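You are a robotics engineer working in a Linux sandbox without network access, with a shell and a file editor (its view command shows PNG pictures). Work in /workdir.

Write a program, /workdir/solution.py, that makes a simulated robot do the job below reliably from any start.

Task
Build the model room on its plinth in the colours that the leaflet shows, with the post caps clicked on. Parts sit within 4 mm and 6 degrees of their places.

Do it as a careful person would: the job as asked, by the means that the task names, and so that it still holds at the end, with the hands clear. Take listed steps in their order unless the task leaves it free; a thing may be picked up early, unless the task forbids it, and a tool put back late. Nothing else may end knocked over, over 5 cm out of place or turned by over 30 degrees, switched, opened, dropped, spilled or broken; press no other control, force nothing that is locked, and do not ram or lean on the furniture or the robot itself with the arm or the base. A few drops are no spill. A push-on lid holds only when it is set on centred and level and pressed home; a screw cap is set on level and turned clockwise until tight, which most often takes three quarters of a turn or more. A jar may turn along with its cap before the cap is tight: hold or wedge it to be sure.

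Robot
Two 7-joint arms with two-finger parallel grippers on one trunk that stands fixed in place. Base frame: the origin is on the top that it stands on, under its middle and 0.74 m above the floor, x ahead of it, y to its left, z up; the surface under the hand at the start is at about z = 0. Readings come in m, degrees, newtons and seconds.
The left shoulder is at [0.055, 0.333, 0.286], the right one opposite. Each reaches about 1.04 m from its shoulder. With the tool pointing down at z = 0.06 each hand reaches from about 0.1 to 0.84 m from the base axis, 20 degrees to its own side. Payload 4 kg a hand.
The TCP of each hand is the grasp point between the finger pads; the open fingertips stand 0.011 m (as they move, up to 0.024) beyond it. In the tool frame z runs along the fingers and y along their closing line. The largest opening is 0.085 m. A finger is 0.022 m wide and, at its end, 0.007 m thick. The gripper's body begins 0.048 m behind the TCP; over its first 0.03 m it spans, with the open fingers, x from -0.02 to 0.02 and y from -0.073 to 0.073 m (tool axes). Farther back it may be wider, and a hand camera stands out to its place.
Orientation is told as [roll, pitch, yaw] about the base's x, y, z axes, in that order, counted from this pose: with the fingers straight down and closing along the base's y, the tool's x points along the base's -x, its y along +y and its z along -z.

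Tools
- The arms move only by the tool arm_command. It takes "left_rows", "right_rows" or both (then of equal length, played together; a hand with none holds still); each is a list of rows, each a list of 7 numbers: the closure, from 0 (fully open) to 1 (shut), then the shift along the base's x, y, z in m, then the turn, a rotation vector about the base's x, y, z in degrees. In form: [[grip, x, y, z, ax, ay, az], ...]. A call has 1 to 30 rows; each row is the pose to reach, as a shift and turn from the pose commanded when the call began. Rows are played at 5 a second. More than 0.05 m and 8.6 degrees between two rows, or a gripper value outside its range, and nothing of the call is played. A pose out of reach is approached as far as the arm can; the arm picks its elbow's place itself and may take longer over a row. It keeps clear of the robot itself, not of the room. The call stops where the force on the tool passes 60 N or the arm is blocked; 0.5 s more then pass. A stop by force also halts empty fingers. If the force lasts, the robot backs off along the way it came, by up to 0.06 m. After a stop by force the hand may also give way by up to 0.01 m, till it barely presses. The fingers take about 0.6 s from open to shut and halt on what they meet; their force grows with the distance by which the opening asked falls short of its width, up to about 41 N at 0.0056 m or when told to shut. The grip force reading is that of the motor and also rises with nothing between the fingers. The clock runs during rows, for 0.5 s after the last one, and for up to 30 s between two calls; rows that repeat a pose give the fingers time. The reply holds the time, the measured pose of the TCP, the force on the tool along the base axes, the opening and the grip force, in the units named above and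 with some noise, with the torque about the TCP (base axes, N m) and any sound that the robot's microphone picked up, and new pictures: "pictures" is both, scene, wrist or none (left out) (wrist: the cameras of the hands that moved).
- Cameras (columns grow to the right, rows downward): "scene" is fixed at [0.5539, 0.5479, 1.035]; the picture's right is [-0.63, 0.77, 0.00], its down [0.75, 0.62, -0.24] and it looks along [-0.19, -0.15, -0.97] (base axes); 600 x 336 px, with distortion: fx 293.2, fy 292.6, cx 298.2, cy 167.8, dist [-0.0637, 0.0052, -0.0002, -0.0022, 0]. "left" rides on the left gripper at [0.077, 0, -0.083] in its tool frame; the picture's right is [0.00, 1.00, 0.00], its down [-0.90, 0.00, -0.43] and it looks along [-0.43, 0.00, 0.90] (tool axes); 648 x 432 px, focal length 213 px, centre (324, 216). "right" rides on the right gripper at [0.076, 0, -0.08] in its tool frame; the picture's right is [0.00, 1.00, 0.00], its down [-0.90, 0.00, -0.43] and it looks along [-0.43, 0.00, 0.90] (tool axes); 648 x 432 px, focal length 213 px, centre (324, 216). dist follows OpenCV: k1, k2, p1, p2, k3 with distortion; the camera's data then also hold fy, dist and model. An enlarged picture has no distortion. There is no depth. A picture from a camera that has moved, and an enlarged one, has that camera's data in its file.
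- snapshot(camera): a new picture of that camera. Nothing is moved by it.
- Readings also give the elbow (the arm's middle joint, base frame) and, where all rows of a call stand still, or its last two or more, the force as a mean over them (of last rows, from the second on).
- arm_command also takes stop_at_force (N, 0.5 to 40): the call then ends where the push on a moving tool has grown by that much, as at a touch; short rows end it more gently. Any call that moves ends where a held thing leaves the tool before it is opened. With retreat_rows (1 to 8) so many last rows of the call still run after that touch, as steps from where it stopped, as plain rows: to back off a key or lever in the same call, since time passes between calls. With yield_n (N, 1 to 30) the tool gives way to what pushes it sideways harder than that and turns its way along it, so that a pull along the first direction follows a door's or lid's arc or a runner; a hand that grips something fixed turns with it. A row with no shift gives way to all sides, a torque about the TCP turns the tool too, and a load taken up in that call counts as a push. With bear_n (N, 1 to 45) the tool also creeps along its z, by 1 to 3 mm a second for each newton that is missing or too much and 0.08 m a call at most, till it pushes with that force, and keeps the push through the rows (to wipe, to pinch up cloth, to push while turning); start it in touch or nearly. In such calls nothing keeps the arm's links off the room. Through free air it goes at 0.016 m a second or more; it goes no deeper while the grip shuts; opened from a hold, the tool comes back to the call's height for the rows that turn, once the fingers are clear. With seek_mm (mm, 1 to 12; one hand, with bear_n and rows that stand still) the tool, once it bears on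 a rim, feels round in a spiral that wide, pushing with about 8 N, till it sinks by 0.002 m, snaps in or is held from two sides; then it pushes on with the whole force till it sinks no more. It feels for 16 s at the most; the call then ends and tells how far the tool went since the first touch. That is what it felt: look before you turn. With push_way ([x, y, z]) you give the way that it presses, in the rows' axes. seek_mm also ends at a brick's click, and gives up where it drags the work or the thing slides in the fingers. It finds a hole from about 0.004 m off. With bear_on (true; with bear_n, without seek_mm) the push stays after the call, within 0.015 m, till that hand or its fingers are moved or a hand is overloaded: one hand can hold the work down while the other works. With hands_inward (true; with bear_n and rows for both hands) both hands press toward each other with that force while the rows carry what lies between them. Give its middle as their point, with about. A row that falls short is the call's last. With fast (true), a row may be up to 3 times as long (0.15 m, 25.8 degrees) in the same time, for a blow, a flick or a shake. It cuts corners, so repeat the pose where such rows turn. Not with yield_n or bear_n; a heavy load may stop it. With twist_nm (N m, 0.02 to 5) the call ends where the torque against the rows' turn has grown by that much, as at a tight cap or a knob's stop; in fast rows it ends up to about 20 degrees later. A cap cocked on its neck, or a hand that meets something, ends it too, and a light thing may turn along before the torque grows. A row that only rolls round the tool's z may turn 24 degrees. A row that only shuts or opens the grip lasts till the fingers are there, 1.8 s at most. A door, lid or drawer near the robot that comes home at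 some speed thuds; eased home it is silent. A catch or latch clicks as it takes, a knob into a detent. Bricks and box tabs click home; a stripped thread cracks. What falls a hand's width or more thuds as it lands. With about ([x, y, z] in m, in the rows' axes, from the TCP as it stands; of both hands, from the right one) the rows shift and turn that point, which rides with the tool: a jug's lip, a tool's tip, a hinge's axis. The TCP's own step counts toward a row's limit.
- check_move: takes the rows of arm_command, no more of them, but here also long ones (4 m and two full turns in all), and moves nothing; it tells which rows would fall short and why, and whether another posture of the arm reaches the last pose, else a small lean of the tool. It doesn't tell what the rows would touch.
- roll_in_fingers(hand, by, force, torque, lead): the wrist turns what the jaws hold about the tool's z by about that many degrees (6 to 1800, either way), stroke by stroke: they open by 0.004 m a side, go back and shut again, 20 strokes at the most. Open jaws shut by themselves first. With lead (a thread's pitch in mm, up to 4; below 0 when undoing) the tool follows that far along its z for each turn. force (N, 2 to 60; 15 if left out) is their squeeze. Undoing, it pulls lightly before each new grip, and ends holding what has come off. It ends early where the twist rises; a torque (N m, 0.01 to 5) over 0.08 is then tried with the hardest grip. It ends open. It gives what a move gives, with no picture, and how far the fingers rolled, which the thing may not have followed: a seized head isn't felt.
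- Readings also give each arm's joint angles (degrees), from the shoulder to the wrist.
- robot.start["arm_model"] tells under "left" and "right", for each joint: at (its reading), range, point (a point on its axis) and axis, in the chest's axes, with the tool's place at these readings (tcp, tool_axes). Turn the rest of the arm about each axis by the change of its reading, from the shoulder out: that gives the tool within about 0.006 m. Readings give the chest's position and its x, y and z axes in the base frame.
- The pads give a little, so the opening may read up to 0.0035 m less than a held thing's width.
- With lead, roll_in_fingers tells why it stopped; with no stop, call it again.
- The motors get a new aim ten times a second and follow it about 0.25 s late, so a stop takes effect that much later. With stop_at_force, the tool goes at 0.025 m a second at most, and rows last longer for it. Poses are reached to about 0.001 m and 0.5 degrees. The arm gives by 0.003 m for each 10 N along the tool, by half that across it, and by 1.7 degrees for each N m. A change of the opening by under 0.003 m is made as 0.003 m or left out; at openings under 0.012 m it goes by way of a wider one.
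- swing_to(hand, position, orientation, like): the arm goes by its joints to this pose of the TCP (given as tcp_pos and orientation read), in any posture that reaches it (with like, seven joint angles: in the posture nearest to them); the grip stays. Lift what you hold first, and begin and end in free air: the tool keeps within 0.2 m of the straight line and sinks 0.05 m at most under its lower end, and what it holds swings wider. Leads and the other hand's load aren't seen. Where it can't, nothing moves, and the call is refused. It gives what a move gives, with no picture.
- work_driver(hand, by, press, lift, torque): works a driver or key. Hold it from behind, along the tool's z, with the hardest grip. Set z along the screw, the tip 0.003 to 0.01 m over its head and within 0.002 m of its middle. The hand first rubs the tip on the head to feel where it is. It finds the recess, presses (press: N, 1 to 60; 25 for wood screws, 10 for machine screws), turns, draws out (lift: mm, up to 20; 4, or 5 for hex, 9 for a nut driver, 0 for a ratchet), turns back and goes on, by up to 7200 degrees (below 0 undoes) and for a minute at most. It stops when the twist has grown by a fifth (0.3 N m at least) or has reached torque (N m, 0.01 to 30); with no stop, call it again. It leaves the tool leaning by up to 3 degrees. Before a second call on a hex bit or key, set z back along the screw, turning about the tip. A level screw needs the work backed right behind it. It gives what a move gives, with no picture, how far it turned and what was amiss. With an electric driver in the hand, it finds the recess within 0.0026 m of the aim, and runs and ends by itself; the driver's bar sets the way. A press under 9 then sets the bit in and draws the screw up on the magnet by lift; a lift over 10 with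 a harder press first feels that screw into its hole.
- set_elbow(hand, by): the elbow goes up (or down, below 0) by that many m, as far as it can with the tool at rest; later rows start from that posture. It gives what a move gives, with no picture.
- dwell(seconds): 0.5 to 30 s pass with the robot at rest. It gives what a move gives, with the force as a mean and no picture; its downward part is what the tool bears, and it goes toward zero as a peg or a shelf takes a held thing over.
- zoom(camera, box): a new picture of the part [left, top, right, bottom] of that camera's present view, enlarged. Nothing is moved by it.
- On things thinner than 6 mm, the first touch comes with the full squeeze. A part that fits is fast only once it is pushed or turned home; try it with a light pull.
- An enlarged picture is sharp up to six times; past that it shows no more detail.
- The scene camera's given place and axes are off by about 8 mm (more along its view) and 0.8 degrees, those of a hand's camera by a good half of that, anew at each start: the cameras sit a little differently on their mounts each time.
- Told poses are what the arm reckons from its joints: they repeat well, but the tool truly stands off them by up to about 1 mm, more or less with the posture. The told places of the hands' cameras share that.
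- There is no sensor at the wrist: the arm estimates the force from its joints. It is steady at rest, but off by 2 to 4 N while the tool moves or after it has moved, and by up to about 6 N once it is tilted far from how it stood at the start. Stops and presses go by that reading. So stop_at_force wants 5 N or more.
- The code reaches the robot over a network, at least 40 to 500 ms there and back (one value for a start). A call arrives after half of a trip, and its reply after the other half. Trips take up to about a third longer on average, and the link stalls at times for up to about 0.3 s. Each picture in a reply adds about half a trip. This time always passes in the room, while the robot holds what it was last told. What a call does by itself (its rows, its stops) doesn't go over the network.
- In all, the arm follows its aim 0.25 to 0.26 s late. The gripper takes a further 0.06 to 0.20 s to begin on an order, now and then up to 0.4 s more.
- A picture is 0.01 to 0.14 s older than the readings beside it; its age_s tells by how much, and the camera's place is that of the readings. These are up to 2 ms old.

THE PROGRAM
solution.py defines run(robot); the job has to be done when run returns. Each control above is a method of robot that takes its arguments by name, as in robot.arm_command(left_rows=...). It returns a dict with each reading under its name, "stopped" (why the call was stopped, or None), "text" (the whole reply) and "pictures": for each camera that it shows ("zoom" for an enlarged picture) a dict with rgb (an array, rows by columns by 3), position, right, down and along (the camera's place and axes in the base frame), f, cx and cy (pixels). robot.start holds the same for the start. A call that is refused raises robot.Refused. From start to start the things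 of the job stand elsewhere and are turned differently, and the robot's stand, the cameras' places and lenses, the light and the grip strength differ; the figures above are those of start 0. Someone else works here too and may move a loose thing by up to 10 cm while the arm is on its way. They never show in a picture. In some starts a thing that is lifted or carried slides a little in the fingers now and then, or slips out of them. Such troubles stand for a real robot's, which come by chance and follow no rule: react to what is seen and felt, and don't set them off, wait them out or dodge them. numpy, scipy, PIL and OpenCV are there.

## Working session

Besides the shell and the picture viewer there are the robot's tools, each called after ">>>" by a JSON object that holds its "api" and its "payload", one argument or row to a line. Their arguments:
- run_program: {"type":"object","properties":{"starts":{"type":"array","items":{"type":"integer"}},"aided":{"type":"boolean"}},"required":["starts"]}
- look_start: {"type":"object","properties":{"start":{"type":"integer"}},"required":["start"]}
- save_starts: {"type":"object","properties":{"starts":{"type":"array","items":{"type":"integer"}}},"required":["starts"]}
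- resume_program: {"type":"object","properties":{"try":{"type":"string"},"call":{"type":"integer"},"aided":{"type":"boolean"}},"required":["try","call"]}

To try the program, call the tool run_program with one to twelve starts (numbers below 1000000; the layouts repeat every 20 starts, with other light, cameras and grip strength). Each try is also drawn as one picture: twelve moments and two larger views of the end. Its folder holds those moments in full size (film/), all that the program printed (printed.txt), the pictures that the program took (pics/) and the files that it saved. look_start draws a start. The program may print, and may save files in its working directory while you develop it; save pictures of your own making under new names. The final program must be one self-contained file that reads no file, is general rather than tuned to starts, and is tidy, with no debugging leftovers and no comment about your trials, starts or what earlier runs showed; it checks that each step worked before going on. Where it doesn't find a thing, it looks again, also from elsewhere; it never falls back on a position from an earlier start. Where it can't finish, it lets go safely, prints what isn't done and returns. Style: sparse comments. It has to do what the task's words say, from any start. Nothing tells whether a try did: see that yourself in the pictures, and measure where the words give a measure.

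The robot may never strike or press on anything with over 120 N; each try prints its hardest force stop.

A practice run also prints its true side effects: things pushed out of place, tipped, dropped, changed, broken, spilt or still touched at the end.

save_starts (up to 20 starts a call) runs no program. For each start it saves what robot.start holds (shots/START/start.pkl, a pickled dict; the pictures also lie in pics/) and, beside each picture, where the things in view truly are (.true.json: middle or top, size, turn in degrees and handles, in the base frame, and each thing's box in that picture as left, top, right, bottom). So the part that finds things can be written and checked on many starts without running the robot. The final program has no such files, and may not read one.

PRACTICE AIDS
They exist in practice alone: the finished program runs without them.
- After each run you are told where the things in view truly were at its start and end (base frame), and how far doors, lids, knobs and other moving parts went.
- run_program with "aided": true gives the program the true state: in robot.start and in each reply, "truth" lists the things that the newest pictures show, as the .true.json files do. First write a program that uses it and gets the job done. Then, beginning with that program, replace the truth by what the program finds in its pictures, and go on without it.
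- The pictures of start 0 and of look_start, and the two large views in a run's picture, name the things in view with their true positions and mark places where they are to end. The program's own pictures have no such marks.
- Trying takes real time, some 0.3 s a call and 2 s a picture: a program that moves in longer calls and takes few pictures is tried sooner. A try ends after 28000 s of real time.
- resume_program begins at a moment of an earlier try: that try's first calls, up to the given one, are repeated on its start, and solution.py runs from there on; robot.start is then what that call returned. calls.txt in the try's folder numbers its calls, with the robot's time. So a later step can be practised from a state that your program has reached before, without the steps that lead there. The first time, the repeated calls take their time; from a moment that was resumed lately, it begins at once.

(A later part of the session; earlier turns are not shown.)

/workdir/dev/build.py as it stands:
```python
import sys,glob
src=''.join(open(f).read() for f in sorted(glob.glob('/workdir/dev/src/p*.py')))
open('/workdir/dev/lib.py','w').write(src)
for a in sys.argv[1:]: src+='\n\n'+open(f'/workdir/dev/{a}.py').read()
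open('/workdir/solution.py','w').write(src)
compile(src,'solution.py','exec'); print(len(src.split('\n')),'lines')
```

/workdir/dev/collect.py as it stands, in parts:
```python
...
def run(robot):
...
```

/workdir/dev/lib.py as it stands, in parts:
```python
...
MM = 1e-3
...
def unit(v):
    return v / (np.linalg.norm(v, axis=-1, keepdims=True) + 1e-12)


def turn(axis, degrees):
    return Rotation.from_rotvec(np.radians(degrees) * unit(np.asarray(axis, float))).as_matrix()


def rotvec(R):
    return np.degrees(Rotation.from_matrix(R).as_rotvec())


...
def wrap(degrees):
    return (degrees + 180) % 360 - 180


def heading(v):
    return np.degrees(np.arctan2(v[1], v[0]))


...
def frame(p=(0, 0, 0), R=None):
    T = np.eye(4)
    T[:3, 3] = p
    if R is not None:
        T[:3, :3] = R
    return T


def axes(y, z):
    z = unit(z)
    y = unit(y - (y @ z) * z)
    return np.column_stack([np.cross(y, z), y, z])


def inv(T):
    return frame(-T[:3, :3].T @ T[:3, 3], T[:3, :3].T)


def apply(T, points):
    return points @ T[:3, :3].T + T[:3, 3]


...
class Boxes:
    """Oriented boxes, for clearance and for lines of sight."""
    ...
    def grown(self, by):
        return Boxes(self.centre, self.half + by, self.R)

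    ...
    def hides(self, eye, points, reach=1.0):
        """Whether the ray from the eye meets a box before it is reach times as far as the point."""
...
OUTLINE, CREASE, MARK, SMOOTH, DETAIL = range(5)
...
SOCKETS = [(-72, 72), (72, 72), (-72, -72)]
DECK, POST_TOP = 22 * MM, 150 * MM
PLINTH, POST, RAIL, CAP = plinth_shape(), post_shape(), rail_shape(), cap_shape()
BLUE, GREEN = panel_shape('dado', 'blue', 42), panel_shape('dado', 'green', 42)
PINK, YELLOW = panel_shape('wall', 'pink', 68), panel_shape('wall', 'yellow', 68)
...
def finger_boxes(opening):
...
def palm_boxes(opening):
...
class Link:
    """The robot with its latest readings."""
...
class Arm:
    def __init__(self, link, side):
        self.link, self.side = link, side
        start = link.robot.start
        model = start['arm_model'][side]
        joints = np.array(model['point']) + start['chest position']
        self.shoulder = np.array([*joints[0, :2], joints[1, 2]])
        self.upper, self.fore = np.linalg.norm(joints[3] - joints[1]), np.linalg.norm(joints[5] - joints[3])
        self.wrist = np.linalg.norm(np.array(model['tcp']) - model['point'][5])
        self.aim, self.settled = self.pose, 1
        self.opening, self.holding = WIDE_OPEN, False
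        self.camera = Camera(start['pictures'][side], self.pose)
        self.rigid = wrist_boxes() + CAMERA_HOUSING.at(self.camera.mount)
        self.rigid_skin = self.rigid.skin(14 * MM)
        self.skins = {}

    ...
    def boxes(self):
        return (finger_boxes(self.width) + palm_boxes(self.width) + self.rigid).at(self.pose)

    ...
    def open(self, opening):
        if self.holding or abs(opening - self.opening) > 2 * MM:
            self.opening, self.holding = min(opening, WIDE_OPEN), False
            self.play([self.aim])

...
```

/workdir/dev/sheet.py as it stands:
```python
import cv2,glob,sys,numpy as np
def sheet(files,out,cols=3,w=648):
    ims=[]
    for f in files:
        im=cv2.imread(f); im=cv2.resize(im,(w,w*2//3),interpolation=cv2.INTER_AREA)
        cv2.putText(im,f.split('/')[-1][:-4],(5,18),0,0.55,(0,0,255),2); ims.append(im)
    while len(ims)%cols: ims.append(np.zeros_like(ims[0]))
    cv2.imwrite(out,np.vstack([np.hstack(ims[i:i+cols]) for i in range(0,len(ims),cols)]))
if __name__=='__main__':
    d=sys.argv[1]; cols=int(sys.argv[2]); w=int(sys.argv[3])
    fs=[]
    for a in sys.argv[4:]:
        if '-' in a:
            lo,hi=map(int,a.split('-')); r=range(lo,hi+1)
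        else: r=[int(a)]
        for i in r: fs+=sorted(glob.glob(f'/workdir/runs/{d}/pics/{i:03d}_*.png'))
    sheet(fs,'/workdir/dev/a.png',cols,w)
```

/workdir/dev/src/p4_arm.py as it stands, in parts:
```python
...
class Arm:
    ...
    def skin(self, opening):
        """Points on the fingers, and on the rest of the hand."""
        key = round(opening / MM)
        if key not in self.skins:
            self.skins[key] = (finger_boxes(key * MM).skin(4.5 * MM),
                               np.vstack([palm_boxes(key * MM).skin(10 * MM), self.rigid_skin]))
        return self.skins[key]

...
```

>>> {"api": "run_program", "payload": {
  "starts": [216,218,219,201],
  "aided": true
}}

```text
start 216: the program ran to its end; ended at 42 s after 36 calls; force stops 0; side effects: none; picture: runs/013_start216/film.png
truly, at the start (base frame, m): model plinth middle [0.29, 0.358, 0.011], turned -177.0 degrees; grooved post middle [0.28, 0.536, 0.085], turned 90.0 degrees; grooved post middle [0.28, 0.59, 0.085], turned 90.0 degrees; grooved post middle [0.28, 0.644, 0.085], turned 90.0 degrees; green dado panel middle [0.396, 0.062, 0.029], turned 86.0 degrees; blue dado panel middle [0.44, 0.059, 0.029], turned 86.0 degrees; dado rail middle [0.395, 0.59, 0.015], turned 90.0 degrees; dado rail middle [0.48, 0.616, 0.006], turned 97.0 degrees; yellow window wall middle [0.265, 0.07, 0.042], turned 86.0 degrees; pink clock wall middle [0.353, 0.065, 0.042], turned 86.0 degrees; post cap middle [0.366, 0.479, 0.01], turned 9.0 degrees; post cap middle [0.338, 0.556, 0.017], turned 94.0 degrees; post cap middle [0.47, 0.506, 0.013], turned 4.0 degrees; grey window wall middle [0.309, 0.068, 0.042], turned 86.0 degrees; wall panel rack middle [0.353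, 0.065, 0.01], turned 86.0 degrees; pump barrel middle [0.19, -0.1, 0.048], turned 90.0 degrees
truly, at the end (base frame, m): model plinth middle [0.29, 0.358, 0.011], turned -177.0 degrees; grooved post middle [0.28, 0.536, 0.085], turned 90.0 degrees; grooved post middle [0.28, 0.59, 0.085], turned 90.0 degrees; grooved post middle [0.28, 0.644, 0.085], turned 90.0 degrees; green dado panel middle [0.396, 0.062, 0.029], turned 86.0 degrees; blue dado panel middle [0.44, 0.059, 0.029], turned 86.0 degrees; dado rail middle [0.395, 0.59, 0.015], turned 90.0 degrees; dado rail middle [0.48, 0.616, 0.006], turned 97.0 degrees; yellow window wall middle [0.265, 0.07, 0.042], turned 86.0 degrees; pink clock wall middle [0.353, 0.065, 0.042], turned 86.0 degrees; post cap middle [0.366, 0.479, 0.01], turned 9.0 degrees; post cap middle [0.338, 0.556, 0.017], turned 94.0 degrees; post cap middle [0.47, 0.506, 0.013], turned 4.0 degrees; folded teal t-shirt middle [0.12, 0.725, 0.031], turned 91.0 degrees; post rack middle [0.355, 0.59, 0.014], turned 90.0 degrees; folded teal t-shirt middle [0.11, 0.721, 0.01], turned 89.0 degrees

start 218: the program ran to its end; ended at 44 s after 36 calls; force stops 0; side effects: none; picture: runs/013_start218/film.png
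truly, at the start (base frame, m): model plinth middle [0.231, 0.378, 0.011], turned 96.0 degrees; grooved post middle [0.28, 0.536, 0.085], turned 90.0 degrees; grooved post middle [0.28, 0.59, 0.085], turned 90.0 degrees; grooved post middle [0.28, 0.644, 0.085], turned 90.0 degrees; green dado panel middle [0.38, 0.076, 0.029], turned 64.0 degrees; blue dado panel middle [0.419, 0.057, 0.029], turned 64.0 degrees; dado rail middle [0.439, 0.496, 0.007], turned 3.0 degrees; dado rail middle [0.426, 0.675, 0.014], turned -148.0 degrees; yellow window wall middle [0.261, 0.134, 0.042], turned 64.0 degrees; pink clock wall middle [0.34, 0.095, 0.042], turned 64.0 degrees; post cap middle [0.236, 0.517, 0.009], turned -178.0 degrees; post cap middle [0.473, 0.536, 0.012], turned -2.0 degrees; post cap middle [0.34, 0.515, 0.017], turned -138.0 degrees; grey window wall middle [0.301, 0.115, 0.042], turned 64.0 degrees; folded teal t-shirt middle [0.12, 0.725, 0.031], turned 91.0 degrees; wall panel rack middle [0.34, 0.095, 0.01], turned 64.0 degrees
truly, at the end (base frame, m): model plinth middle [0.231, 0.378, 0.011], turned 96.0 degrees; grooved post middle [0.28, 0.536, 0.085], turned 90.0 degrees; grooved post middle [0.28, 0.59, 0.085], turned 90.0 degrees; grooved post middle [0.28, 0.644, 0.085], turned 90.0 degrees; green dado panel middle [0.38, 0.076, 0.029], turned 64.0 degrees; blue dado panel middle [0.419, 0.057, 0.029], turned 64.0 degrees; dado rail middle [0.439, 0.496, 0.007], turned 3.0 degrees; dado rail middle [0.426, 0.675, 0.014], turned -148.0 degrees; yellow window wall middle [0.261, 0.134, 0.042], turned 64.0 degrees; pink clock wall middle [0.34, 0.095, 0.042], turned 64.0 degrees; post cap middle [0.236, 0.517, 0.009], turned -178.0 degrees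; post cap middle [0.473, 0.536, 0.012], turned -2.0 degrees; post cap middle [0.34, 0.515, 0.017], turned -138.0 degrees; folded teal t-shirt middle [0.12, 0.725, 0.031], turned 91.0 degrees; folded teal t-shirt middle [0.11, 0.721, 0.01], turned 89.0 degrees; post rack middle [0.355, 0.59, 0.014], turned 90.0 degrees

start 219: the program ran to its end; ended at 48 s after 36 calls; force stops 0; side effects: none; picture: runs/013_start219/film.png
truly, at the start (base frame, m): model plinth middle [0.317, 0.354, 0.011], turned -83.0 degrees; grooved post middle [0.287, 0.544, 0.085], turned 85.0 degrees; grooved post middle [0.292, 0.598, 0.085], turned 85.0 degrees; grooved post middle [0.297, 0.651, 0.085], turned 85.0 degrees; green dado panel middle [0.382, 0.115, 0.029], turned 93.0 degrees; blue dado panel middle [0.426, 0.117, 0.029], turned 93.0 degrees; dado rail middle [0.407, 0.587, 0.015], turned 85.0 degrees; dado rail middle [0.467, 0.673, 0.014], turned 77.0 degrees; yellow window wall middle [0.25, 0.108, 0.042], turned 93.0 degrees; pink clock wall middle [0.338, 0.113, 0.042], turned 93.0 degrees; post cap middle [0.371, 0.582, 0.017], turned 98.0 degrees; post cap middle [0.24, 0.546, 0.009], turned 117.0 degrees; post cap middle [0.362, 0.52, 0.017], turned 54.0 degrees; grey window wall middle [0.294, 0.11, 0.042], turned 93.0 degrees; post rack middle [0.367, 0.591, 0.014], turned 85.0 degrees; wall panel rack middle [0.338, 0.113, 0.01], turned 93.0 degrees
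truly, at the end (base frame, m): model plinth middle [0.317, 0.354, 0.011], turned -83.0 degrees; grooved post middle [0.287, 0.544, 0.085], turned 85.0 degrees; grooved post middle [0.292, 0.598, 0.085], turned 85.0 degrees; grooved post middle [0.297, 0.651, 0.085], turned 85.0 degrees; green dado panel middle [0.382, 0.115, 0.029], turned 93.0 degrees; blue dado panel middle [0.426, 0.117, 0.029], turned 93.0 degrees; dado rail middle [0.407, 0.587, 0.015], turned 85.0 degrees; dado rail middle [0.467, 0.673, 0.014], turned 77.0 degrees; yellow window wall middle [0.25, 0.108, 0.042], turned 93.0 degrees; pink clock wall middle [0.338, 0.113, 0.042], turned 93.0 degrees; post cap middle [0.371, 0.582, 0.017], turned 98.0 degrees; post cap middle [0.24, 0.546, 0.009], turned 117.0 degrees; post cap middle [0.362, 0.52, 0.017], turned 54.0 degrees; folded teal t-shirt middle [0.12, 0.725, 0.031], turned 91.0 degrees; post rack middle [0.367, 0.591, 0.014], turned 85.0 degrees; folded teal t-shirt middle [0.11, 0.721, 0.01], turned 89.0 degrees

start 201: the program ran to its end; ended at 40 s after 36 calls; force stops 0; side effects: none; picture: runs/013_start201/film.png
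truly, at the start (base frame, m): model plinth middle [0.246, 0.408, 0.011], turned -180.0 degrees; grooved post middle [0.17, 0.214, 0.085], turned -90.0 degrees; grooved post middle [0.17, 0.16, 0.085], turned -90.0 degrees; grooved post middle [0.17, 0.106, 0.085], turned -90.0 degrees; green dado panel middle [0.031, 0.638, 0.029], turned -86.0 degrees; blue dado panel middle [-0.013, 0.635, 0.029], turned -86.0 degrees; dado rail middle [0.055, 0.16, 0.015], turned -90.0 degrees; dado rail middle [0.01, 0.16, 0.015], turned -90.0 degrees; yellow window wall middle [0.162, 0.647, 0.042], turned -86.0 degrees; pink clock wall middle [0.074, 0.641, 0.042], turned -86.0 degrees; post cap middle [0.11, 0.216, 0.017], turned -90.0 degrees; folded teal t-shirt middle [0.33, 0.025, 0.031], turned -89.0 degrees; folded teal t-shirt middle [0.34, 0.029, 0.01], turned -91.0 degrees; teal t-shirt middle [0.383, 0.6, 0.032], its own corners (two of the hem, then the upper outer ends) [[0.304, 0.595, 0.001], [0.376, 0.604, 0.001], [0.432, 0.501, 0.001], [0.328, 0.676, 0.001]], the middle of its top edge [0.467, 0.577, 0.005], 20% lying open; roller sleeve middle [0.325, -0.175, 0.051], turned -90.0 degrees; leaflet middle [0.647, 0.355, 0.133], turned -92.0 degrees
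truly, at the end (base frame, m): model plinth middle [0.246, 0.408, 0.011], turned -180.0 degrees; grooved post middle [0.17, 0.214, 0.085], turned -90.0 degrees; grooved post middle [0.17, 0.16, 0.085], turned -90.0 degrees; grooved post middle [0.17, 0.106, 0.085], turned -90.0 degrees; green dado panel middle [0.031, 0.638, 0.029], turned -86.0 degrees; blue dado panel middle [-0.013, 0.635, 0.029], turned -86.0 degrees; dado rail middle [0.055, 0.16, 0.015], turned -90.0 degrees; dado rail middle [0.01, 0.16, 0.015], turned -90.0 degrees; yellow window wall middle [0.162, 0.647, 0.042], turned -86.0 degrees; pink clock wall middle [0.074, 0.641, 0.042], turned -86.0 degrees; post cap middle [0.11, 0.216, 0.017], turned -90.0 degrees; post cap middle [0.126, 0.15, 0.017], turned -70.0 degrees; grey window wall middle [0.118, 0.644, 0.042], turned -86.0 degrees; roller frame middle [0.362, -0.39, 0.093], turned 0.0 degrees; wall panel rack middle [0.074, 0.641, 0.01], turned -86.0 degrees; pump barrel middle [0.26, 0.85, 0.048], turned -90.0 degrees
```

```bash
cd /workdir
python3 - <<'E'
import glob,sys
sys.path.insert(0,'dev')
from sheet import sheet
fs=sorted(glob.glob('runs/013_start216/pics/*.png'))[7:]
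sheet([fs[i] for i in (0,2,8,10,12,1,9,11,13)],'dev/a.png',3,648)
E
```

```text
(no output)
```

View /workdir/dev/a.png

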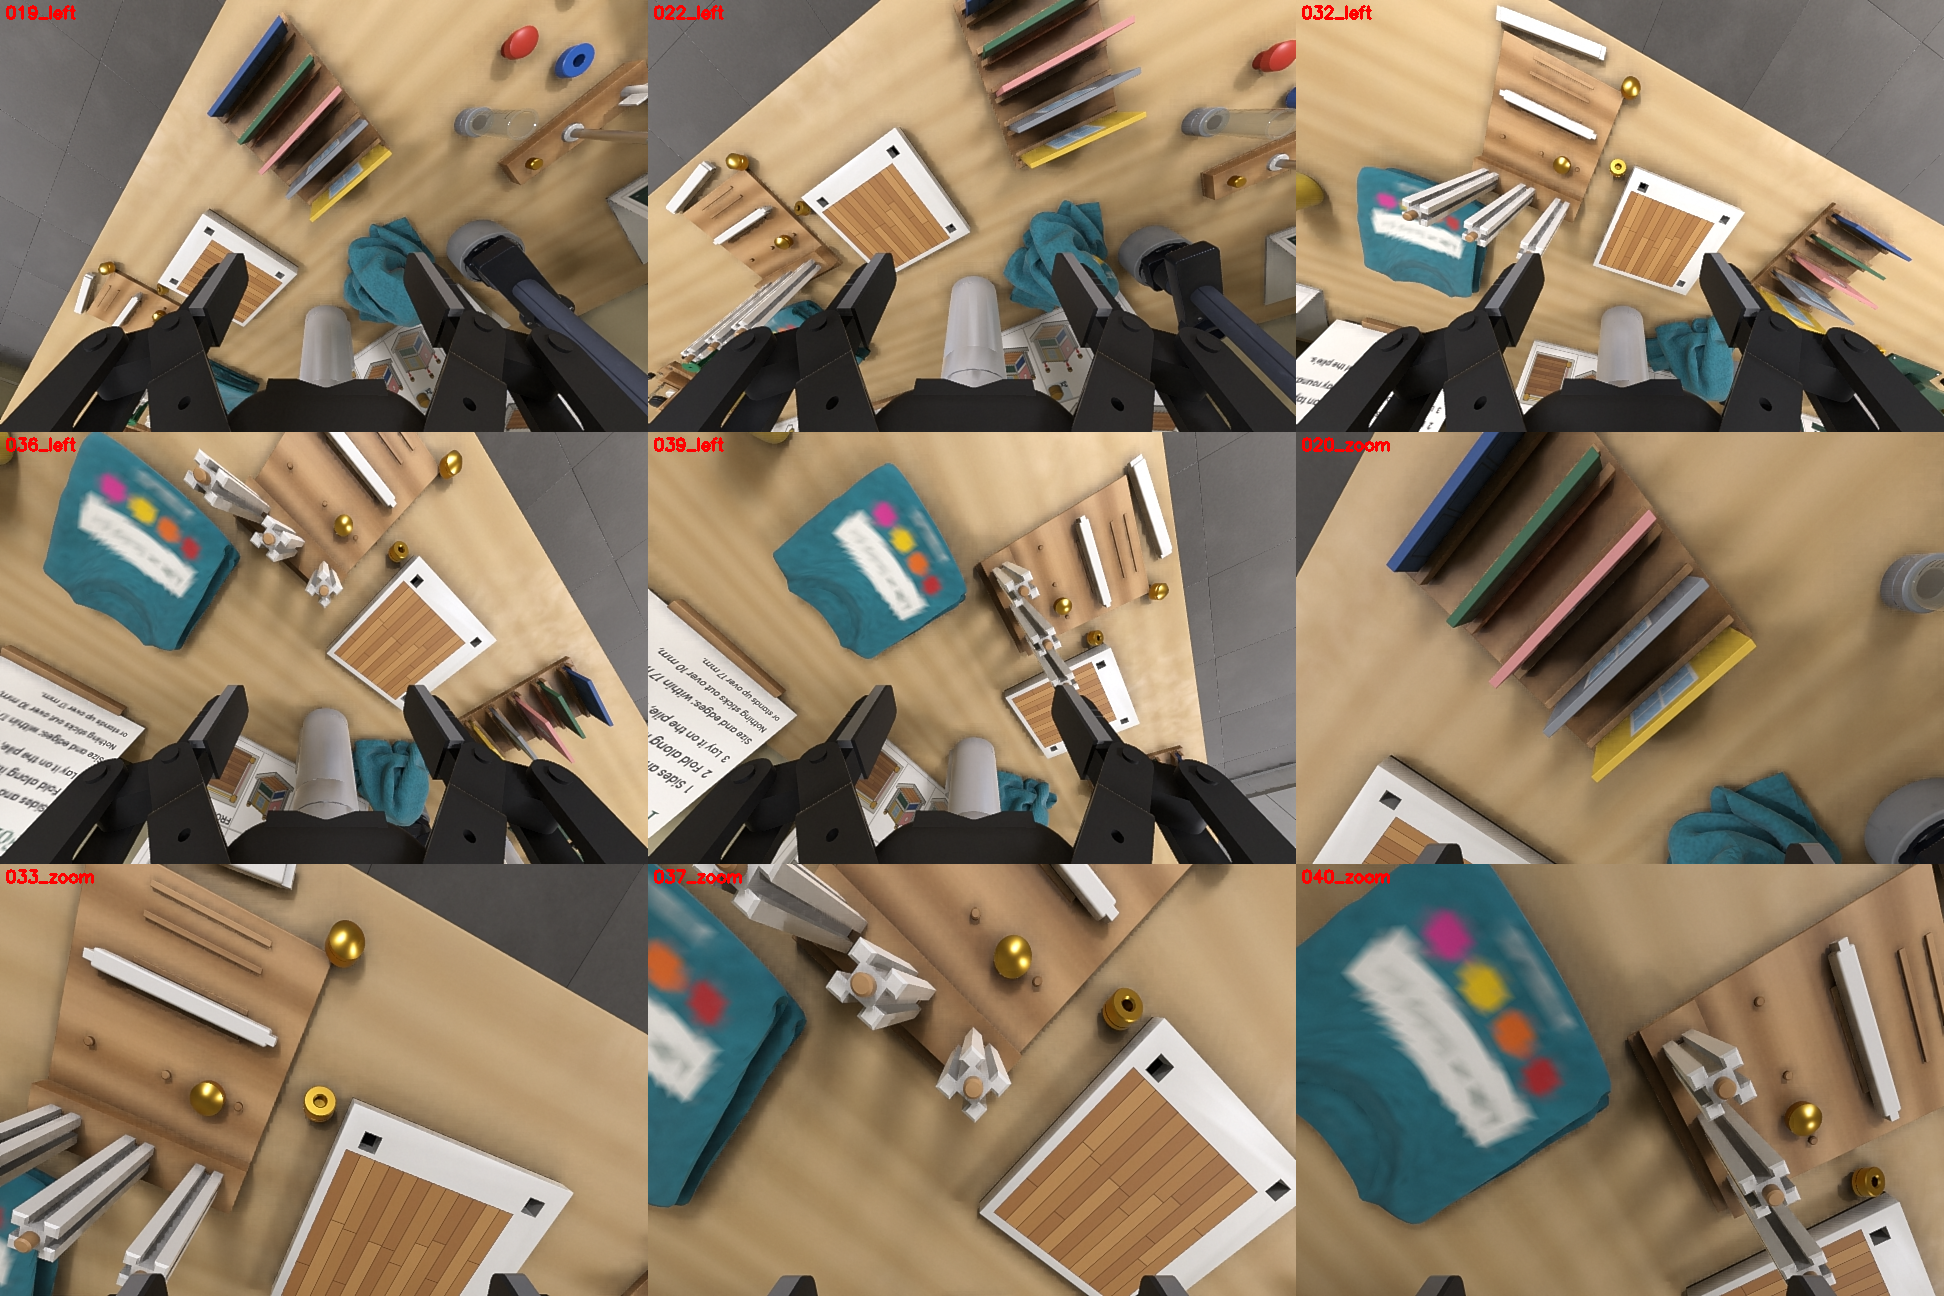

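```bash
cd /workdir && cat > dev/src/p3_vision.py <<'E'


# ---------------------------------------------------------------- pictures

def told_pose(picture):
    U, _, V = np.linalg.svd(np.column_stack([picture[k] for k in ('right', 'down', 'along')]))
    return frame(picture['position'], U @ V)


class Camera:
    """A camera, with what has been learnt of its true place and its colour cast."""

    def __init__(self, picture, tool=np.eye(4)):
        self.mount = inv(tool) @ told_pose(picture)
        self.f, self.centre = picture['f'], np.array([picture['cx'], picture['cy']])
        self.size = np.array(picture['rgb'].shape[1::-1])
        self.error, self.balance = np.eye(4), np.ones(3, np.float32)

    def frame_box(self, tool, points):
        """The part of the picture, at most six times enlarged, that holds the points."""
        q = apply(inv(tool @ self.mount @ self.error), points)
        pixels = np.clip(self.centre + self.f * q[:, :2] / np.maximum(q[:, 2:], 0.01), 0, self.size)
        low, high = pixels.min(0), pixels.max(0)
        size = 6 * np.ceil(np.clip(((high - low) / self.size).max(), 1 / 6, 1) * self.size[0] / 6) * self.size / self.size[0]
        corner = np.clip((low + high - size) / 2, 0, self.size - size).astype(int)
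        return [int(v) for v in (*corner, *np.round(corner + size))]


def ramp(v, zero, one):
    return np.clip((v - zero) / (one - zero), 0, 1)


def sample(image, pixels):
    at = pixels.astype(np.float32).reshape(-1, 1, 2)
    parts = [cv2.remap(image, at[i:i + 30000], None, cv2.INTER_LINEAR, borderMode=cv2.BORDER_REPLICATE)
             for i in range(0, len(at), 30000)]
    return np.concatenate(parts or [np.zeros((0, 1) + image.shape[2:])]).reshape(pixels.shape[:-1] + image.shape[2:])


class View:
    def __init__(self, picture, camera, hand=None):
        self.camera, self.hand = camera, hand or Boxes()
        self.told, self.rgb = told_pose(picture), np.asarray(picture['rgb'])
        self.f = np.array([picture['f'], picture.get('fy', picture['f'])])
        self.centre = np.array([picture['cx'], picture['cy']]) - 0.5
        self.size = np.array(self.rgb.shape[1::-1])
        self.lens = list(picture['dist']) if picture.get('dist') is not None else None
        self.maps = {}

    @property
    def pose(self):
        return self.told @ self.camera.error

    @property
    def eye(self):
        return self.pose[:3, 3]

    def project(self, points, margin=1):
        """The pixels of the points, and whether they lie in the picture."""
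        q = apply(inv(self.pose), points)
        flat = q[..., :2] / np.maximum(q[..., 2:], 1e-3)
        inside = q[..., 2] > 0.02
        if self.lens:
            r2 = (flat ** 2).sum(-1, keepdims=True)
            inside &= r2[..., 0] < 2.5
            flat = flat * (1 + self.lens[0] * r2 + self.lens[1] * r2 ** 2)
        pixels = self.centre + self.f * flat
        return pixels, inside & np.all((pixels >= margin) & (pixels <= self.size - 1 - margin), -1)

    def smooth(self):
        if 'rgb' not in self.maps:
            self.maps['rgb'] = cv2.GaussianBlur(self.rgb.astype(np.float32), (0, 0), 0.8) * self.camera.balance
        return self.maps['rgb']

    def tint(self, colour):
        """How much each pixel looks like that colour, from 0 to 1."""
        if colour not in self.maps:
            self.maps[colour] = tint(self.smooth(), colour).astype(np.float32)
        return self.maps[colour]


def tint(rgb, colour):
    hue, saturation, value = cv2.split(cv2.cvtColor(rgb, cv2.COLOR_RGB2HSV))
    return ramp(saturation, 0.28, 0.16) * ramp(value, 70, 110)


# ---------------------------------------------------------------- fitting a shape to pictures

def visible_edges(shape, pose, view, screens):
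    """Edge samples in sight: own point, pixel, outward normal, gain per metre of shift, and whether the colour ends."""
    eye = apply(inv(pose), view.eye)
    point, tangent, face1, face2, sort = np.split(shape.edges, [3, 6, 9, 12], 1)
    sort, sight = sort[:, 0], unit(eye - point)
    lit1, lit2 = (sight * face1).sum(1), (sight * face2).sum(1)
    rim = (lit1 > 0) != (lit2 > 0)
    keep = np.where(sort == MARK, lit2 > 0.2, rim | ((sort != SMOOTH) & (np.minimum(lit1, lit2) > 0.1)))
    keep &= np.abs((sight * tangent).sum(1)) < 0.95
    keep &= view.project(apply(pose, point), 4)[1]
    point, tangent, sight, sort, rim = point[keep], tangent[keep], sight[keep], sort[keep], rim[keep]
    across = unit(np.cross(tangent, sight))
    outward = np.where((sort == MARK)[:, None], face1[keep], face1[keep] + face2[keep])
    across *= np.where((across * outward).sum(1) < 0, -1, 1)[:, None]
    body, others = shape.boxes.grown(-0.4 * MM), (screens + view.hand.grown(1.5 * MM)).at(inv(pose))
    keep = ~body.hides(eye, point) & ~others.hides(eye, point + 1.5 * MM * sight)
    ends = (sort == MARK) | (rim & (sort != DETAIL) & ~body.hides(eye, point + 1.5 * MM * across, np.inf))
    point, tangent, across, ends = point[keep], tangent[keep], across[keep], ends[keep]
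    pixel, ahead, beside = (view.project(apply(pose, point + 1e-4 * d))[0] for d in (0 * tangent, tangent, across))
    normal = unit((ahead - pixel)[:, ::-1] * (1, -1))
    gain = ((beside - pixel) * normal).sum(1) / 1e-4
    return point, across, pixel, normal * np.sign(gain)[:, None], np.abs(gain), ends


def match_edges(shape, pose, view, screens, reach):
    """For each edge sample in sight, how far off the picture's best edge lies and how good it is."""
    point, across, pixel, normal, gain, ends = visible_edges(shape, pose, view, screens)
    steps = np.arange(-15, 16)
    stride = np.maximum(reach * gain / 11, 0.5)
    line = pixel[:, None] + (stride[:, None] * steps)[..., None] * normal[:, None]
    rgb, like = sample(view.smooth(), line), sample(view.tint(shape.colour), line)
    slope = np.linalg.norm(rgb[:, 2:] - rgb[:, :-2], axis=2)[:, 2:-2] / np.minimum(2 * stride, 3)[:, None]
    slope /= rgb.mean(2)[:, 3:-3] + 60
    wide = np.maximum(stride, 0.8)[:, None, None] * steps[:, None] * 0 + 0
    inner = (like[:, :-6] + like[:, 1:-5]) / 2
    outer = (like[:, 6:] + like[:, 5:-1]) / 2
    offsets = stride[:, None] * steps[3:-3]
    merit = slope / (slope + 0.08) * np.where(ends[:, None], 0.25 + 0.75 * np.clip(inner - outer, -0.2, 1), 0.5 * np.maximum(inner, outer) + 0.1)
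    peak = np.zeros_like(merit, bool)
    peak[:, 1:-1] = (slope[:, 1:-1] >= slope[:, :-2]) & (slope[:, 1:-1] > slope[:, 2:])
    nearness = np.exp(-0.5 * (offsets / np.maximum(0.7 * reach * gain, 1.5)[:, None]) ** 2)
    best = np.clip((merit * peak * nearness).argmax(1), 1, merit.shape[1] - 2)
    rows = np.arange(len(best))
    before, here, after = (slope[rows, best + k] for k in (-1, 0, 1))
    shift = offsets[rows, best] + stride * np.clip(0.5 * (before - after) / (before - 2 * here + after - 1e-9), -0.5, 0.5)
    return point, across, shift / gain, (merit * peak)[rows, best].clip(0), np.hypot(0.25 * MM, 0.5 / gain), ends


def twist(T):
    return np.r_[T[:3, 3], np.radians(rotvec(T[:3, :3]))]


def untwist(v):
    return frame(v[:3], Rotation.from_rotvec(v[3:]).as_matrix())


def leeway(shift, degrees):
    """How far a pose may be off, along and about its own axes."""
    return np.r_[np.broadcast_to(shift, 3) * MM, np.radians(np.broadcast_to(degrees, 3))]


class Fit:
    """A shape's pose as the edges in the views show it; with a camera, that camera's error is found as well."""

    def __init__(self, shape, guess, views, spread, screens=None, reach=(10, 7, 5, 3, 2, 1.2, 1.2), camera=None, start=None):
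        self.shape, self.pose, screens = shape, guess if start is None else start, screens or Boxes()
        spread = np.r_[spread, leeway(6, 0.8) if camera else np.full(6, 1e-7)]
        for r in reach:
            found = [match_edges(shape, self.pose, view, screens, r * MM) for view in views]
            point, across, shift, merit, noise, ends = map(np.concatenate, zip(*found))
            J = np.zeros((len(point), 12))
            J[:, :6] = np.hstack([across, np.cross(point, across)])
            if camera:
                J[:, 6:] = np.vstack([self.camera_rows(view, *f[:2]) for view, f in zip(views, found)])
            off = np.r_[twist(inv(guess) @ self.pose), twist(camera.error) if camera else np.zeros(6)]
            step = np.zeros(12)
            for scale in (1, 0.6, 0.35, 0.25):
                miss = (shift - J @ step) / np.maximum(scale * r * MM, 1.3 * noise)
                weight = merit * np.where(ends, 1, 0.5) / (1 + miss ** 2) ** 2 / (4 * noise ** 2 + (0.5 * r * MM) ** 2)
                H = J.T @ (J * weight[:, None]) + np.diag(spread ** -2)
                step = np.linalg.solve(H, J.T @ (weight * shift) - off / spread ** 2)
            self.pose = self.pose @ untwist(step[:6])
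            if camera:
                camera.error = camera.error @ untwist(step[6:])
        hit = ramp(merit, 0.04, 0.25) * np.exp(-0.5 * ((shift - J @ step) / (2 * noise)) ** 2)
        self.count = int(ends.sum())
        self.score = hit[ends].sum() / (self.count + 5)
        self.creases = hit[~ends].sum() / ((~ends).sum() + 5)
        self.doubt = np.sqrt(np.diag(np.linalg.inv(H))[:6])

    def camera_rows(self, view, point, across):
        T = inv(view.pose) @ self.pose
        q, g = apply(T, point), across @ T[:3, :3].T
        return -np.hstack([g, np.cross(q, g)])


# ---------------------------------------------------------------- finding the plinth

def plinth_pattern(yaw, cell):
    ticks = np.arange(-0.145, 0.1451, cell / 2)
    x, y = np.moveaxis(np.stack(np.meshgrid(ticks, ticks, indexing='ij'), -1) @ turn(Z, yaw)[:2, :2] / MM, -1, 0)
    white = (np.maximum(abs(x), abs(y)) < 95) & (np.maximum(abs(x - 13), abs(y + 13)) > 74)
    for sx, sy in SOCKETS:
        white &= np.maximum(abs(x - sx), abs(y - sy)) > 7
    near = np.maximum(abs(x), abs(y)) < 112
    pattern = cv2.GaussianBlur(white.astype(np.float32), (0, 0), 1.5)[::2, ::2]
    return pattern, near[::2, ::2].astype(np.float32)


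def plinth_guesses(view, cell=0.005):
    """Poses where the view shows a white border round a wooden floor, with how well, best first."""
    xs, ys = np.arange(-0.1, 0.9, cell), np.arange(-1.0, 1.0, cell)
    grid = np.stack(np.meshgrid(xs, ys, [DECK], indexing='ij'), -1)[:, :, 0]
    pixels, inside = view.project(grid)
    seen = (inside & ~view.hand.hides(view.eye, grid.reshape(-1, 3)).reshape(inside.shape)).astype(np.float32)
    rgb = sample(view.smooth(), pixels) + 10
    pale = (rgb.min(-1) / rgb.max(-1) * ramp(rgb.min(-1), 50, 130)).astype(np.float32) * seen
    best, best_yaw = 0, 0
    for yaw in range(0, 360, 6):
        pattern, near = plinth_pattern(yaw, cell)
        n, p, pp, a, aa, ap = (cv2.filter2D(image, -1, kernel * near, borderType=cv2.BORDER_CONSTANT) for image, kernel in (
            (seen, 1), (seen, pattern), (seen, pattern ** 2), (pale, 1), (pale ** 2, 1), (pale, pattern)))
        n = np.maximum(n, 1)
        match = (ap - a * p / n) / np.sqrt((np.maximum(aa - a * a / n, 0) + 0.002 * n) * (np.maximum(pp - p * p / n, 0) + 1))
        match *= np.sqrt(n / near.sum())
        best, best_yaw = np.maximum(best, match), np.where(match > best, yaw, best_yaw)
    peaks = np.argwhere((best == ndimage.maximum_filter(best, 21)) & (best > 0.4))
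    return sorted(((float(best[i, j]), frame((xs[i], ys[j], 0), turn(Z, best_yaw[i, j]))) for i, j in peaks), key=lambda g: -g[0])
E
cat > dev/data.py <<'E'
import sys,glob,pickle,json,time
sys.path.insert(0,'/workdir/dev')
from lib import *
import lib
RUNS=sorted(glob.glob('/workdir/runs/01[123]_start*'))
class FakeRobot:
    pass
def readpic(f):
    p=json.load(open(f[:-4]+'.json')); p['rgb']=cv2.imread(f)[...,::-1].copy(); return p
def load(run):
    m=pickle.load(open(run+'/meta.pkl','rb'))
    st=m['start']; st['pictures']={k:readpic(f'{run}/pics/000_{k}.png') for k in ('left','right','scene')}
    r=FakeRobot(); r.start=st; link=Link(r); arms={s:Arm(link,s) for s in ('left','right')}
    fs=sorted(glob.glob(run+'/pics/*.png'))[3:]
    views=[]; truth={}
    for s,f in zip(m['shots'],fs):
        a=arms[s['side']]; p=dict(s['pic']); p['rgb']=cv2.imread(f)[...,::-1].copy()
        v=View(p,a.camera,(finger_boxes(s['width'])+palm_boxes(s['width'])).at(s['tool'])); v.tag=s['tag']; v.tool=s['tool']; views.append(v)
        for t in s['truth'] or []:
            if 'centre' in t: truth[(t['name'],tuple(np.round(np.array(t['centre'])/.01)))]=t
    tr=[]
    for t in truth.values():
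        if not any(u['name']==t['name'] and np.linalg.norm(np.subtract(u['centre'],t['centre']))<.006 for u in tr): tr.append(t)
    return dict(start=st,arms=arms,arm=a,views=views,truth=tr,name=run.split('start')[-1])
NAMES={'model plinth':PLINTH,'grooved post':POST,'green dado panel':GREEN,'blue dado panel':BLUE,'dado rail':RAIL,'yellow window wall':YELLOW,'pink clock wall':PINK,'post cap':CAP}
def true_pose(t):
    c=np.array(t['centre'],float); sh=NAMES[t['name']]
    if sh is PLINTH: c[2]-=.011
    if sh is POST: c[2]+=.004
    R=turn(Z,t['yaw'])
    if sh is RAIL and t['tilt']>80: R=R@turn(X,90)
    return frame(c,R)
def draw(view,items,screens=None,scale=1,im=None):
    im=cv2.resize(view.rgb[...,::-1],None,fx=scale,fy=scale,interpolation=cv2.INTER_CUBIC) if im is None else im
    for sh,pose in items:
        _,_,px,_,_,ends=visible_edges(sh,pose,view,screens or Boxes())
        for p,e in zip(px,ends):
            cv2.circle(im,tuple(int(v) for v in ((p+.5)*scale-.5)*16),12,(0,0,255) if e else (255,128,0),-1,cv2.LINE_AA,4)
    return im
def tile(ims,cols,out='/workdir/dev/a.png'):
    ims=list(ims)
    while len(ims)%cols: ims.append(np.zeros_like(ims[0]))
    cv2.imwrite(out,np.vstack([np.hstack(ims[i:i+cols]) for i in range(0,len(ims),cols)]))
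E
cat > dev/t1.py <<'E'
from data import *
for s in range(20):
    st=pickle.load(open(f'/workdir/shots/{s}/start.pkl','rb'))
    r=FakeRobot(); r.start=st; link=Link(r); arms={k:Arm(link,k) for k in ('left','right')}
    tr=[t for f in glob.glob(f'/workdir/shots/{s}/pics/*.true.json') for t in json.load(open(f))['things'] if t['name']=='model plinth'][0]
    out=[];t0=time.time()
    for k,p in st['pictures'].items():
        v=View(p,arms[k].camera,arms[k].boxes() if 0 else (finger_boxes(.085)+palm_boxes(.085)).at(arms[k].pose)) if k in arms else View(p,Camera(p))
        g=plinth_guesses(v)[:2]
        out.append(k[0]+': '+' '.join(f"{a:.2f}({np.linalg.norm(T[:2,3]-tr['centre'][:2])*1e3:.0f},{wrap(heading(T[:3,0])-tr['yaw']):.0f})" for a,T in g))
    print(s,' | '.join(out),f'{time.time()-t0:.1f}s')
E
python3 dev/build.py && cd dev && python3 t1.py
```

```text
736 lines
0 s: 0.88(9,-0) 0.59(291,102) | r: 0.83(14,-0) 0.53(296,-90) | l: 0.80(7,-0) 0.53(395,-162) 4.2s
1 s: 0.55(462,18) 0.54(396,-156) | r: 0.76(8,-0) 0.52(475,84) | l: 0.68(6,-0) 0.50(245,-174) 4.1s
2 s: 0.79(23,-0) 0.50(410,-12) | r: 0.81(4,-0) 0.50(312,162) | l: 0.85(4,-0) 0.48(231,-108) 4.1s
3 s: 0.78(30,1) 0.51(356,-173) | r: 0.87(9,1) 0.54(258,-107) | l: 0.70(8,1) 0.51(155,91) 4.3s
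4 s: 0.75(19,-0) 0.53(464,54) | r: 0.85(5,-0) 0.56(278,42) | l: 0.81(1,-0) 0.44(160,180) 4.3s
5 s: 0.74(18,4) 0.52(366,-74) | r: 0.79(4,-2) 0.56(239,28) | l: 0.83(3,4) 0.52(158,94) 4.2s
6 s: 0.63(9,1) 0.51(407,103) | r: 0.84(3,1) 0.53(249,133) | l: 0.87(9,1) 0.48(155,-89) 4.2s
7 s: 0.75(22,-2) 0.58(400,-86) | r: 0.78(5,4) 0.55(231,178) | l: 0.78(5,4) 0.48(177,178) 4.1s
8 s: 0.75(33,-1) 0.53(445,65) | r: 0.79(9,-1) 0.54(265,41) | l: 0.88(3,-1) 0.50(156,179) 4.1s
9 s: 0.65(54,-5) 0.55(537,79) | r: 0.85(4,1) 0.54(310,7) | l: 0.75(7,1) 0.54(495,97) 4.2s
10 s: 0.74(19,-0) 0.53(230,-60) | r: 0.82(7,-0) 0.51(150,180) | l: 0.77(4,-0) 0.52(210,-66) 4.1s
11 s: 0.76(13,1) 0.56(182,-5) | r: 0.83(4,1) 0.52(161,-95) | l: 0.83(7,1) 0.50(158,-179) 4.2s
12 s: 0.70(69,-0) 0.53(321,-90) | r: 0.86(6,-0) 0.50(264,150) | l: 0.76(5,-0) 0.50(173,180) 4.1s
13 s: 0.76(7,-4) 0.58(171,176) | r: 0.81(9,2) 0.61(222,-178) | l: 0.83(8,2) 0.54(178,176) 4.1s
14 s: 0.81(22,-2) 0.56(403,-32) | r: 0.79(4,-2) 0.50(269,178) | l: 0.64(4,-2) 0.52(452,100) 4.1s
15 s: 0.75(35,1) 0.58(297,-65) | r: 0.77(4,1) 0.54(249,-119) | l: 0.81(4,1) 0.52(387,175) 4.1s
16 s: 0.72(40,3) 0.54(357,93) | r: 0.81(14,-3) 0.55(313,81) | l: 0.77(5,3) 0.50(271,75) 4.1s
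17 s: 0.67(20,5) 0.55(425,-19) | r: 0.82(6,-1) 0.54(277,71) | l: 0.73(10,-1) 0.52(423,-19) 4.1s
18 s: 0.56(247,-84) 0.51(320,144) | r: 0.80(2,-0) 0.55(329,150) | l: 0.71(6,-0) 0.51(158,-90) 4.1s
19 s: 0.88(28,-1) 0.56(303,89) | r: 0.73(3,-1) 0.49(269,-91) | l: 0.86(4,-1) 0.51(182,-1) 4.1s
```

```bash
cd /workdir && sed -i '/wide = np.maximum(stride/d' dev/src/p3_vision.py && python3 dev/build.py && cd dev && cat > t2.py <<'E'
from data import *
def calibrate(d,verbose=False):
    vs=[v for v in d['views'] if v.tag=='cal']; cam=d['arm'].camera
    g=plinth_guesses(vs[0])[0][1]
    f=Fit(PLINTH,g,vs,leeway((30,30,.5),(.1,.1,8)),reach=(16,12,9,7,5,3,2,1.2,1.2),camera=cam)
    d['plinth']=f.pose
    return f
if __name__=='__main__':
  for run in RUNS:
    d=load(run); t0=time.time(); f=calibrate(d); cam=d['arm'].camera
    t=[t for t in d['truth'] if t['name']=='model plinth'][0]
    e=twist(cam.error)
    res=[]
    for v in d['views']:
        g=Fit(PLINTH,f.pose,[v],leeway((30,30,30),(.05,.05,8)),reach=(3,2,1.2,1.2))
        if g.count>120: res.append((g.pose[:3,3]-f.pose[:3,3])*1e3)
    print(d['name'],f'sc {f.score:.2f} n{f.count}',np.round((f.pose[:3,3]-true_pose(t)[:3,3])*1e3,1),round(wrap(heading(f.pose[:3,0])-t['yaw']),1),'cam',np.round(e[:3]*1e3,1),np.round(np.degrees(e[3:]),2),'cal rms',np.round(np.std(res[:4],0),2),'others mean',np.round(np.mean(res[4:],0),2),'sd',np.round(np.std(res[4:],0),2),f'{time.time()-t0:.1f}s')
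E
python3 t2.py
```

```text
735 lines
1 sc 0.96 n1388 [0.6 0.3 0. ] -0.3 cam [-2.4  2.   2.8] [-0.26  0.    0.14] cal rms [0.12 0.05 0.06] others mean [-1.16 -0.07 -1.94] sd [1.67 2.88 3.74] 1.7s
200 sc 0.95 n1397 [ 0.1 -0.2  0. ] -0.4 cam [-5.5 -3.7 -0.3] [0.27 0.28 0.42] cal rms [0.05 0.05 0.13] others mean [-0.22 -0.02 -0.08] sd [0.33 0.39 0.65] 1.7s
202 sc 0.95 n1368 [ 0.8 -0.7  0. ] -0.1 cam [-0.4  0.5  7.9] [ 0.17 -0.03 -0.02] cal rms [0.08 0.19 0.13] others mean [-0.39 -0.24 -0.13] sd [0.54 0.71 0.73] 1.6s
205 sc 0.96 n1375 [ 0.6 -0.8  0. ] 0.5 cam [-4.1 -2.7  5.5] [-0.01 -0.1   0.06] cal rms [0.05 0.04 0.16] others mean [-0.31  0.01 -0.13] sd [0.77 0.64 0.96] 1.7s
206 sc 0.96 n1387 [-0.3 -0.2 -0. ] -0.6 cam [-1.9  4.8  6.9] [-0.36 -0.01  0.15] cal rms [0.16 0.09 0.11] others mean [-0.13  0.03 -0.29] sd [1.22 0.79 0.59] 1.7s
208 sc 0.95 n1404 [-0.9 -0.2  0.1] 0.1 cam [-2.1  2.1 10.1] [-0.22 -0.19  0.22] cal rms [0.16 0.1  0.06] others mean [-0.14 -0.24 -0.39] sd [1.37 1.27 0.74] 1.7s
209 sc 0.98 n1380 [-0.2  0.4  0. ] 0.0 cam [-1.7  1.3  1.3] [ 0.13 -0.06  0.06] cal rms [0.04 0.03 0.11] others mean [-0.42  0.09 -0.14] sd [0.61 0.23 0.35] 1.7s
210 sc 0.98 n1365 [-0.4  0.1  0. ] 0.2 cam [-0.4  2.   7.7] [-0.1   0.24  0.22] cal rms [0.08 0.08 0.08] others mean [ 0.44 -1.62 -1.3 ] sd [1.79 5.38 4.2 ] 1.7s
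211 sc 0.96 n1395 [ 0.6 -0.7 -0. ] -0.2 cam [-1.3 -5.9 -4.1] [-0.59 -0.11 -0.13] cal rms [0.05 0.05 0.09] others mean [-0.32  0.09 -0.89] sd [0.4  0.9  0.96] 1.8s
212 sc 0.96 n1375 [-0.2 -0.9  0. ] -0.5 cam [ 2.1 -4.5  6.1] [-0.51 -0.33  0.25] cal rms [0.15 0.12 0.09] others mean [-0.17  0.23 -0.22] sd [1.51 0.8  0.4 ] 1.7s
213 sc 0.93 n1368 [-0.3 -0.4  0.1] -0.5 cam [ 2.3 -3.3  8.9] [-0.09  0.09 -0.03] cal rms [0.15 0.1  0.13] others mean [-0.15  0.2  -0.63] sd [1.68 1.37 1.11] 1.8s
214 sc 0.96 n1380 [0.6 0.1 0. ] 0.0 cam [-0.3 -3.2  5.5] [-0.05  0.06 -0.01] cal rms [0.09 0.06 0.11] others mean [ 0.03  0.02 -0.56] sd [0.53 1.08 0.68] 1.7s
215 sc 0.92 n1380 [-0.6 -1.1 -0. ] 0.3 cam [ 2.9  0.7 -0.6] [ 0.08 -0.12 -0.12] cal rms [0.1  0.07 0.1 ] others mean [-0.56 -0.03 -0.83] sd [1.07 1.29 0.76] 1.7s
201 sc 0.91 n1415 [-0.3 -0.1 -0. ] 0.3 cam [ 2.8 -2.8 -6.7] [-0.17  0.24 -0.06] cal rms [0.33 0.16 0.18] others mean [-0.57  0.36 -1.18] sd [1.33 1.67 1.6 ] 1.6s
216 sc 0.95 n1369 [0.1 0.7 0. ] -0.0 cam [-0.6  1.9  3.9] [ 0.14 -0.23 -0.22] cal rms [0.11 0.18 0.13] others mean [-0.24  0.01 -0.39] sd [1.07 0.56 0.48] 1.7s
218 sc 0.97 n1389 [-0.2 -0.4 -0. ] 0.2 cam [ 6.1 -1.2 -7.9] [-0.33 -0.32 -0.27] cal rms [0.09 0.07 0.12] others mean [-0.49 -0.28 -0.4 ] sd [1.89 0.92 0.61] 1.6s
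219 sc 0.94 n1397 [-0.4 -0.3 -0.1] 0.0 cam [  3.7  -1.3 -11.3] [-0.   -0.13 -0.19] cal rms [0.05 0.04 0.2 ] others mean [-0.35 -0.51 -0.16] sd [0.79 0.97 1.38] 1.7s
```

```bash
cd /workdir/dev && cat > t3.py <<'E'
from t2 import *
import matplotlib; matplotlib.use('Agg'); import matplotlib.pyplot as plt
store={}; acc={}
rng=np.random.default_rng(0)
for run in RUNS:
    d=load(run); calibrate(d); cam=d['arm'].camera
    P=apply(d['plinth'],np.array([(x,78,22) for x in range(-55,56,5)]+[(-78,y,22) for y in range(-55,56,5)])*MM)
    ws=[np.median(sample(v.smooth(),v.project(P)[0][v.project(P)[1]]),0) for v in d['views'] if v.project(P)[1].sum()>30]
    w=np.median(ws[:4],0); print(d['name'],np.round(w),np.round([x[1] for x in ws[4:]]))
    cam.balance=(w.mean()/w).astype(np.float32)
    store[d['name']]=(cam.error,cam.balance,d['plinth'])
    for v in d['views']: v.maps={}
    items=[(NAMES[t['name']],true_pose(t),t) for t in d['truth'] if t['name'] in NAMES]
    allb=sum((s.boxes.at(T) for s,T,_ in items),Boxes())
    for v in d['views']:
        hsv=cv2.cvtColor(v.smooth(),cv2.COLOR_RGB2HSV); cover=np.zeros(hsv.shape[:2],np.uint8)
        for s,T,t in items:
            if s is PLINTH: continue
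            m=np.zeros(hsv.shape[:2],np.uint8)
            px,ins=v.project(apply(T,s.skin if s is CAP else s.skin[s.skin[:,2]>-s.size[2]/2+(.014 if s.kind in('dado','wall') else .002)]))
            if not ins.all() or v.hand.grown(.004).hides(v.eye,T[None,:3,3]).any(): continue
            rest=sum((s2.boxes.at(T2) for s2,T2,_ in items if T2 is not T),Boxes())
            if (rest+v.hand).hides(v.eye,apply(T,s.skin)).mean()>.05: continue
            cv2.fillConvexPoly(m,cv2.convexHull(px.round().astype(np.int32)),1); m=cv2.erode(m,np.ones((5,5),np.uint8))
            q=hsv[m>0]
            if len(q): acc.setdefault(s.kind if s.colour=='white' else s.colour,[]).append(q[rng.integers(0,len(q),60)])
        G=np.c_[rng.uniform(.2,.5,300),rng.uniform(-.1,.7,300)-(.7 if d['name']=='210' else 0),np.zeros(300)]
        px,ins=v.project(G); ins&=~(allb.grown(.004)+v.hand.grown(.004)).hides(v.eye,G)
        acc.setdefault('bg',[]).append(sample(hsv,px[ins]))
pickle.dump(store,open('cal.pkl','wb'))
fig,ax=plt.subplots(2,2,figsize=(18,13)); col=dict(bg='k',post='c',rail='m',blue='b',green='g',pink='hotpink',yellow='y',gold='orangered')
for k in col:
    q=np.vstack(acc[k]); h=(q[:,0]+60)%360-60; sub=rng.permutation(len(q))[:15000 if k=='bg' else 4000]; q=q[sub];h=h[sub]
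    ax[0,0].plot(h,q[:,1],'.',ms=1.5,c=col[k]); 
    if k in('bg','gold','yellow','pink','post','rail'): ax[0,1].plot(h,q[:,1],'.',ms=2,c=col[k])
    if k in('bg','post','rail'): ax[1,0].plot(q[:,2],q[:,1],'.',ms=2,c=col[k])
    if k in('bg','gold','yellow'): ax[1,1].plot(q[:,2],h,'.',ms=2,c=col[k])
ax[0,1].set_xlim(-20,65); ax[1,1].set_ylim(15,60)
for a in ax.flat: a.grid()
plt.tight_layout(); plt.savefig('a.png',dpi=90)
E
python3 t3.py
```

```text
Traceback (most recent call last):
  File "/workdir/dev/t3.py", line 2, in <module>
    import matplotlib; matplotlib.use('Agg'); import matplotlib.pyplot as plt
    ^^^^^^^^^^^^^^^^^
ModuleNotFoundError: No module named 'matplotlib'
```

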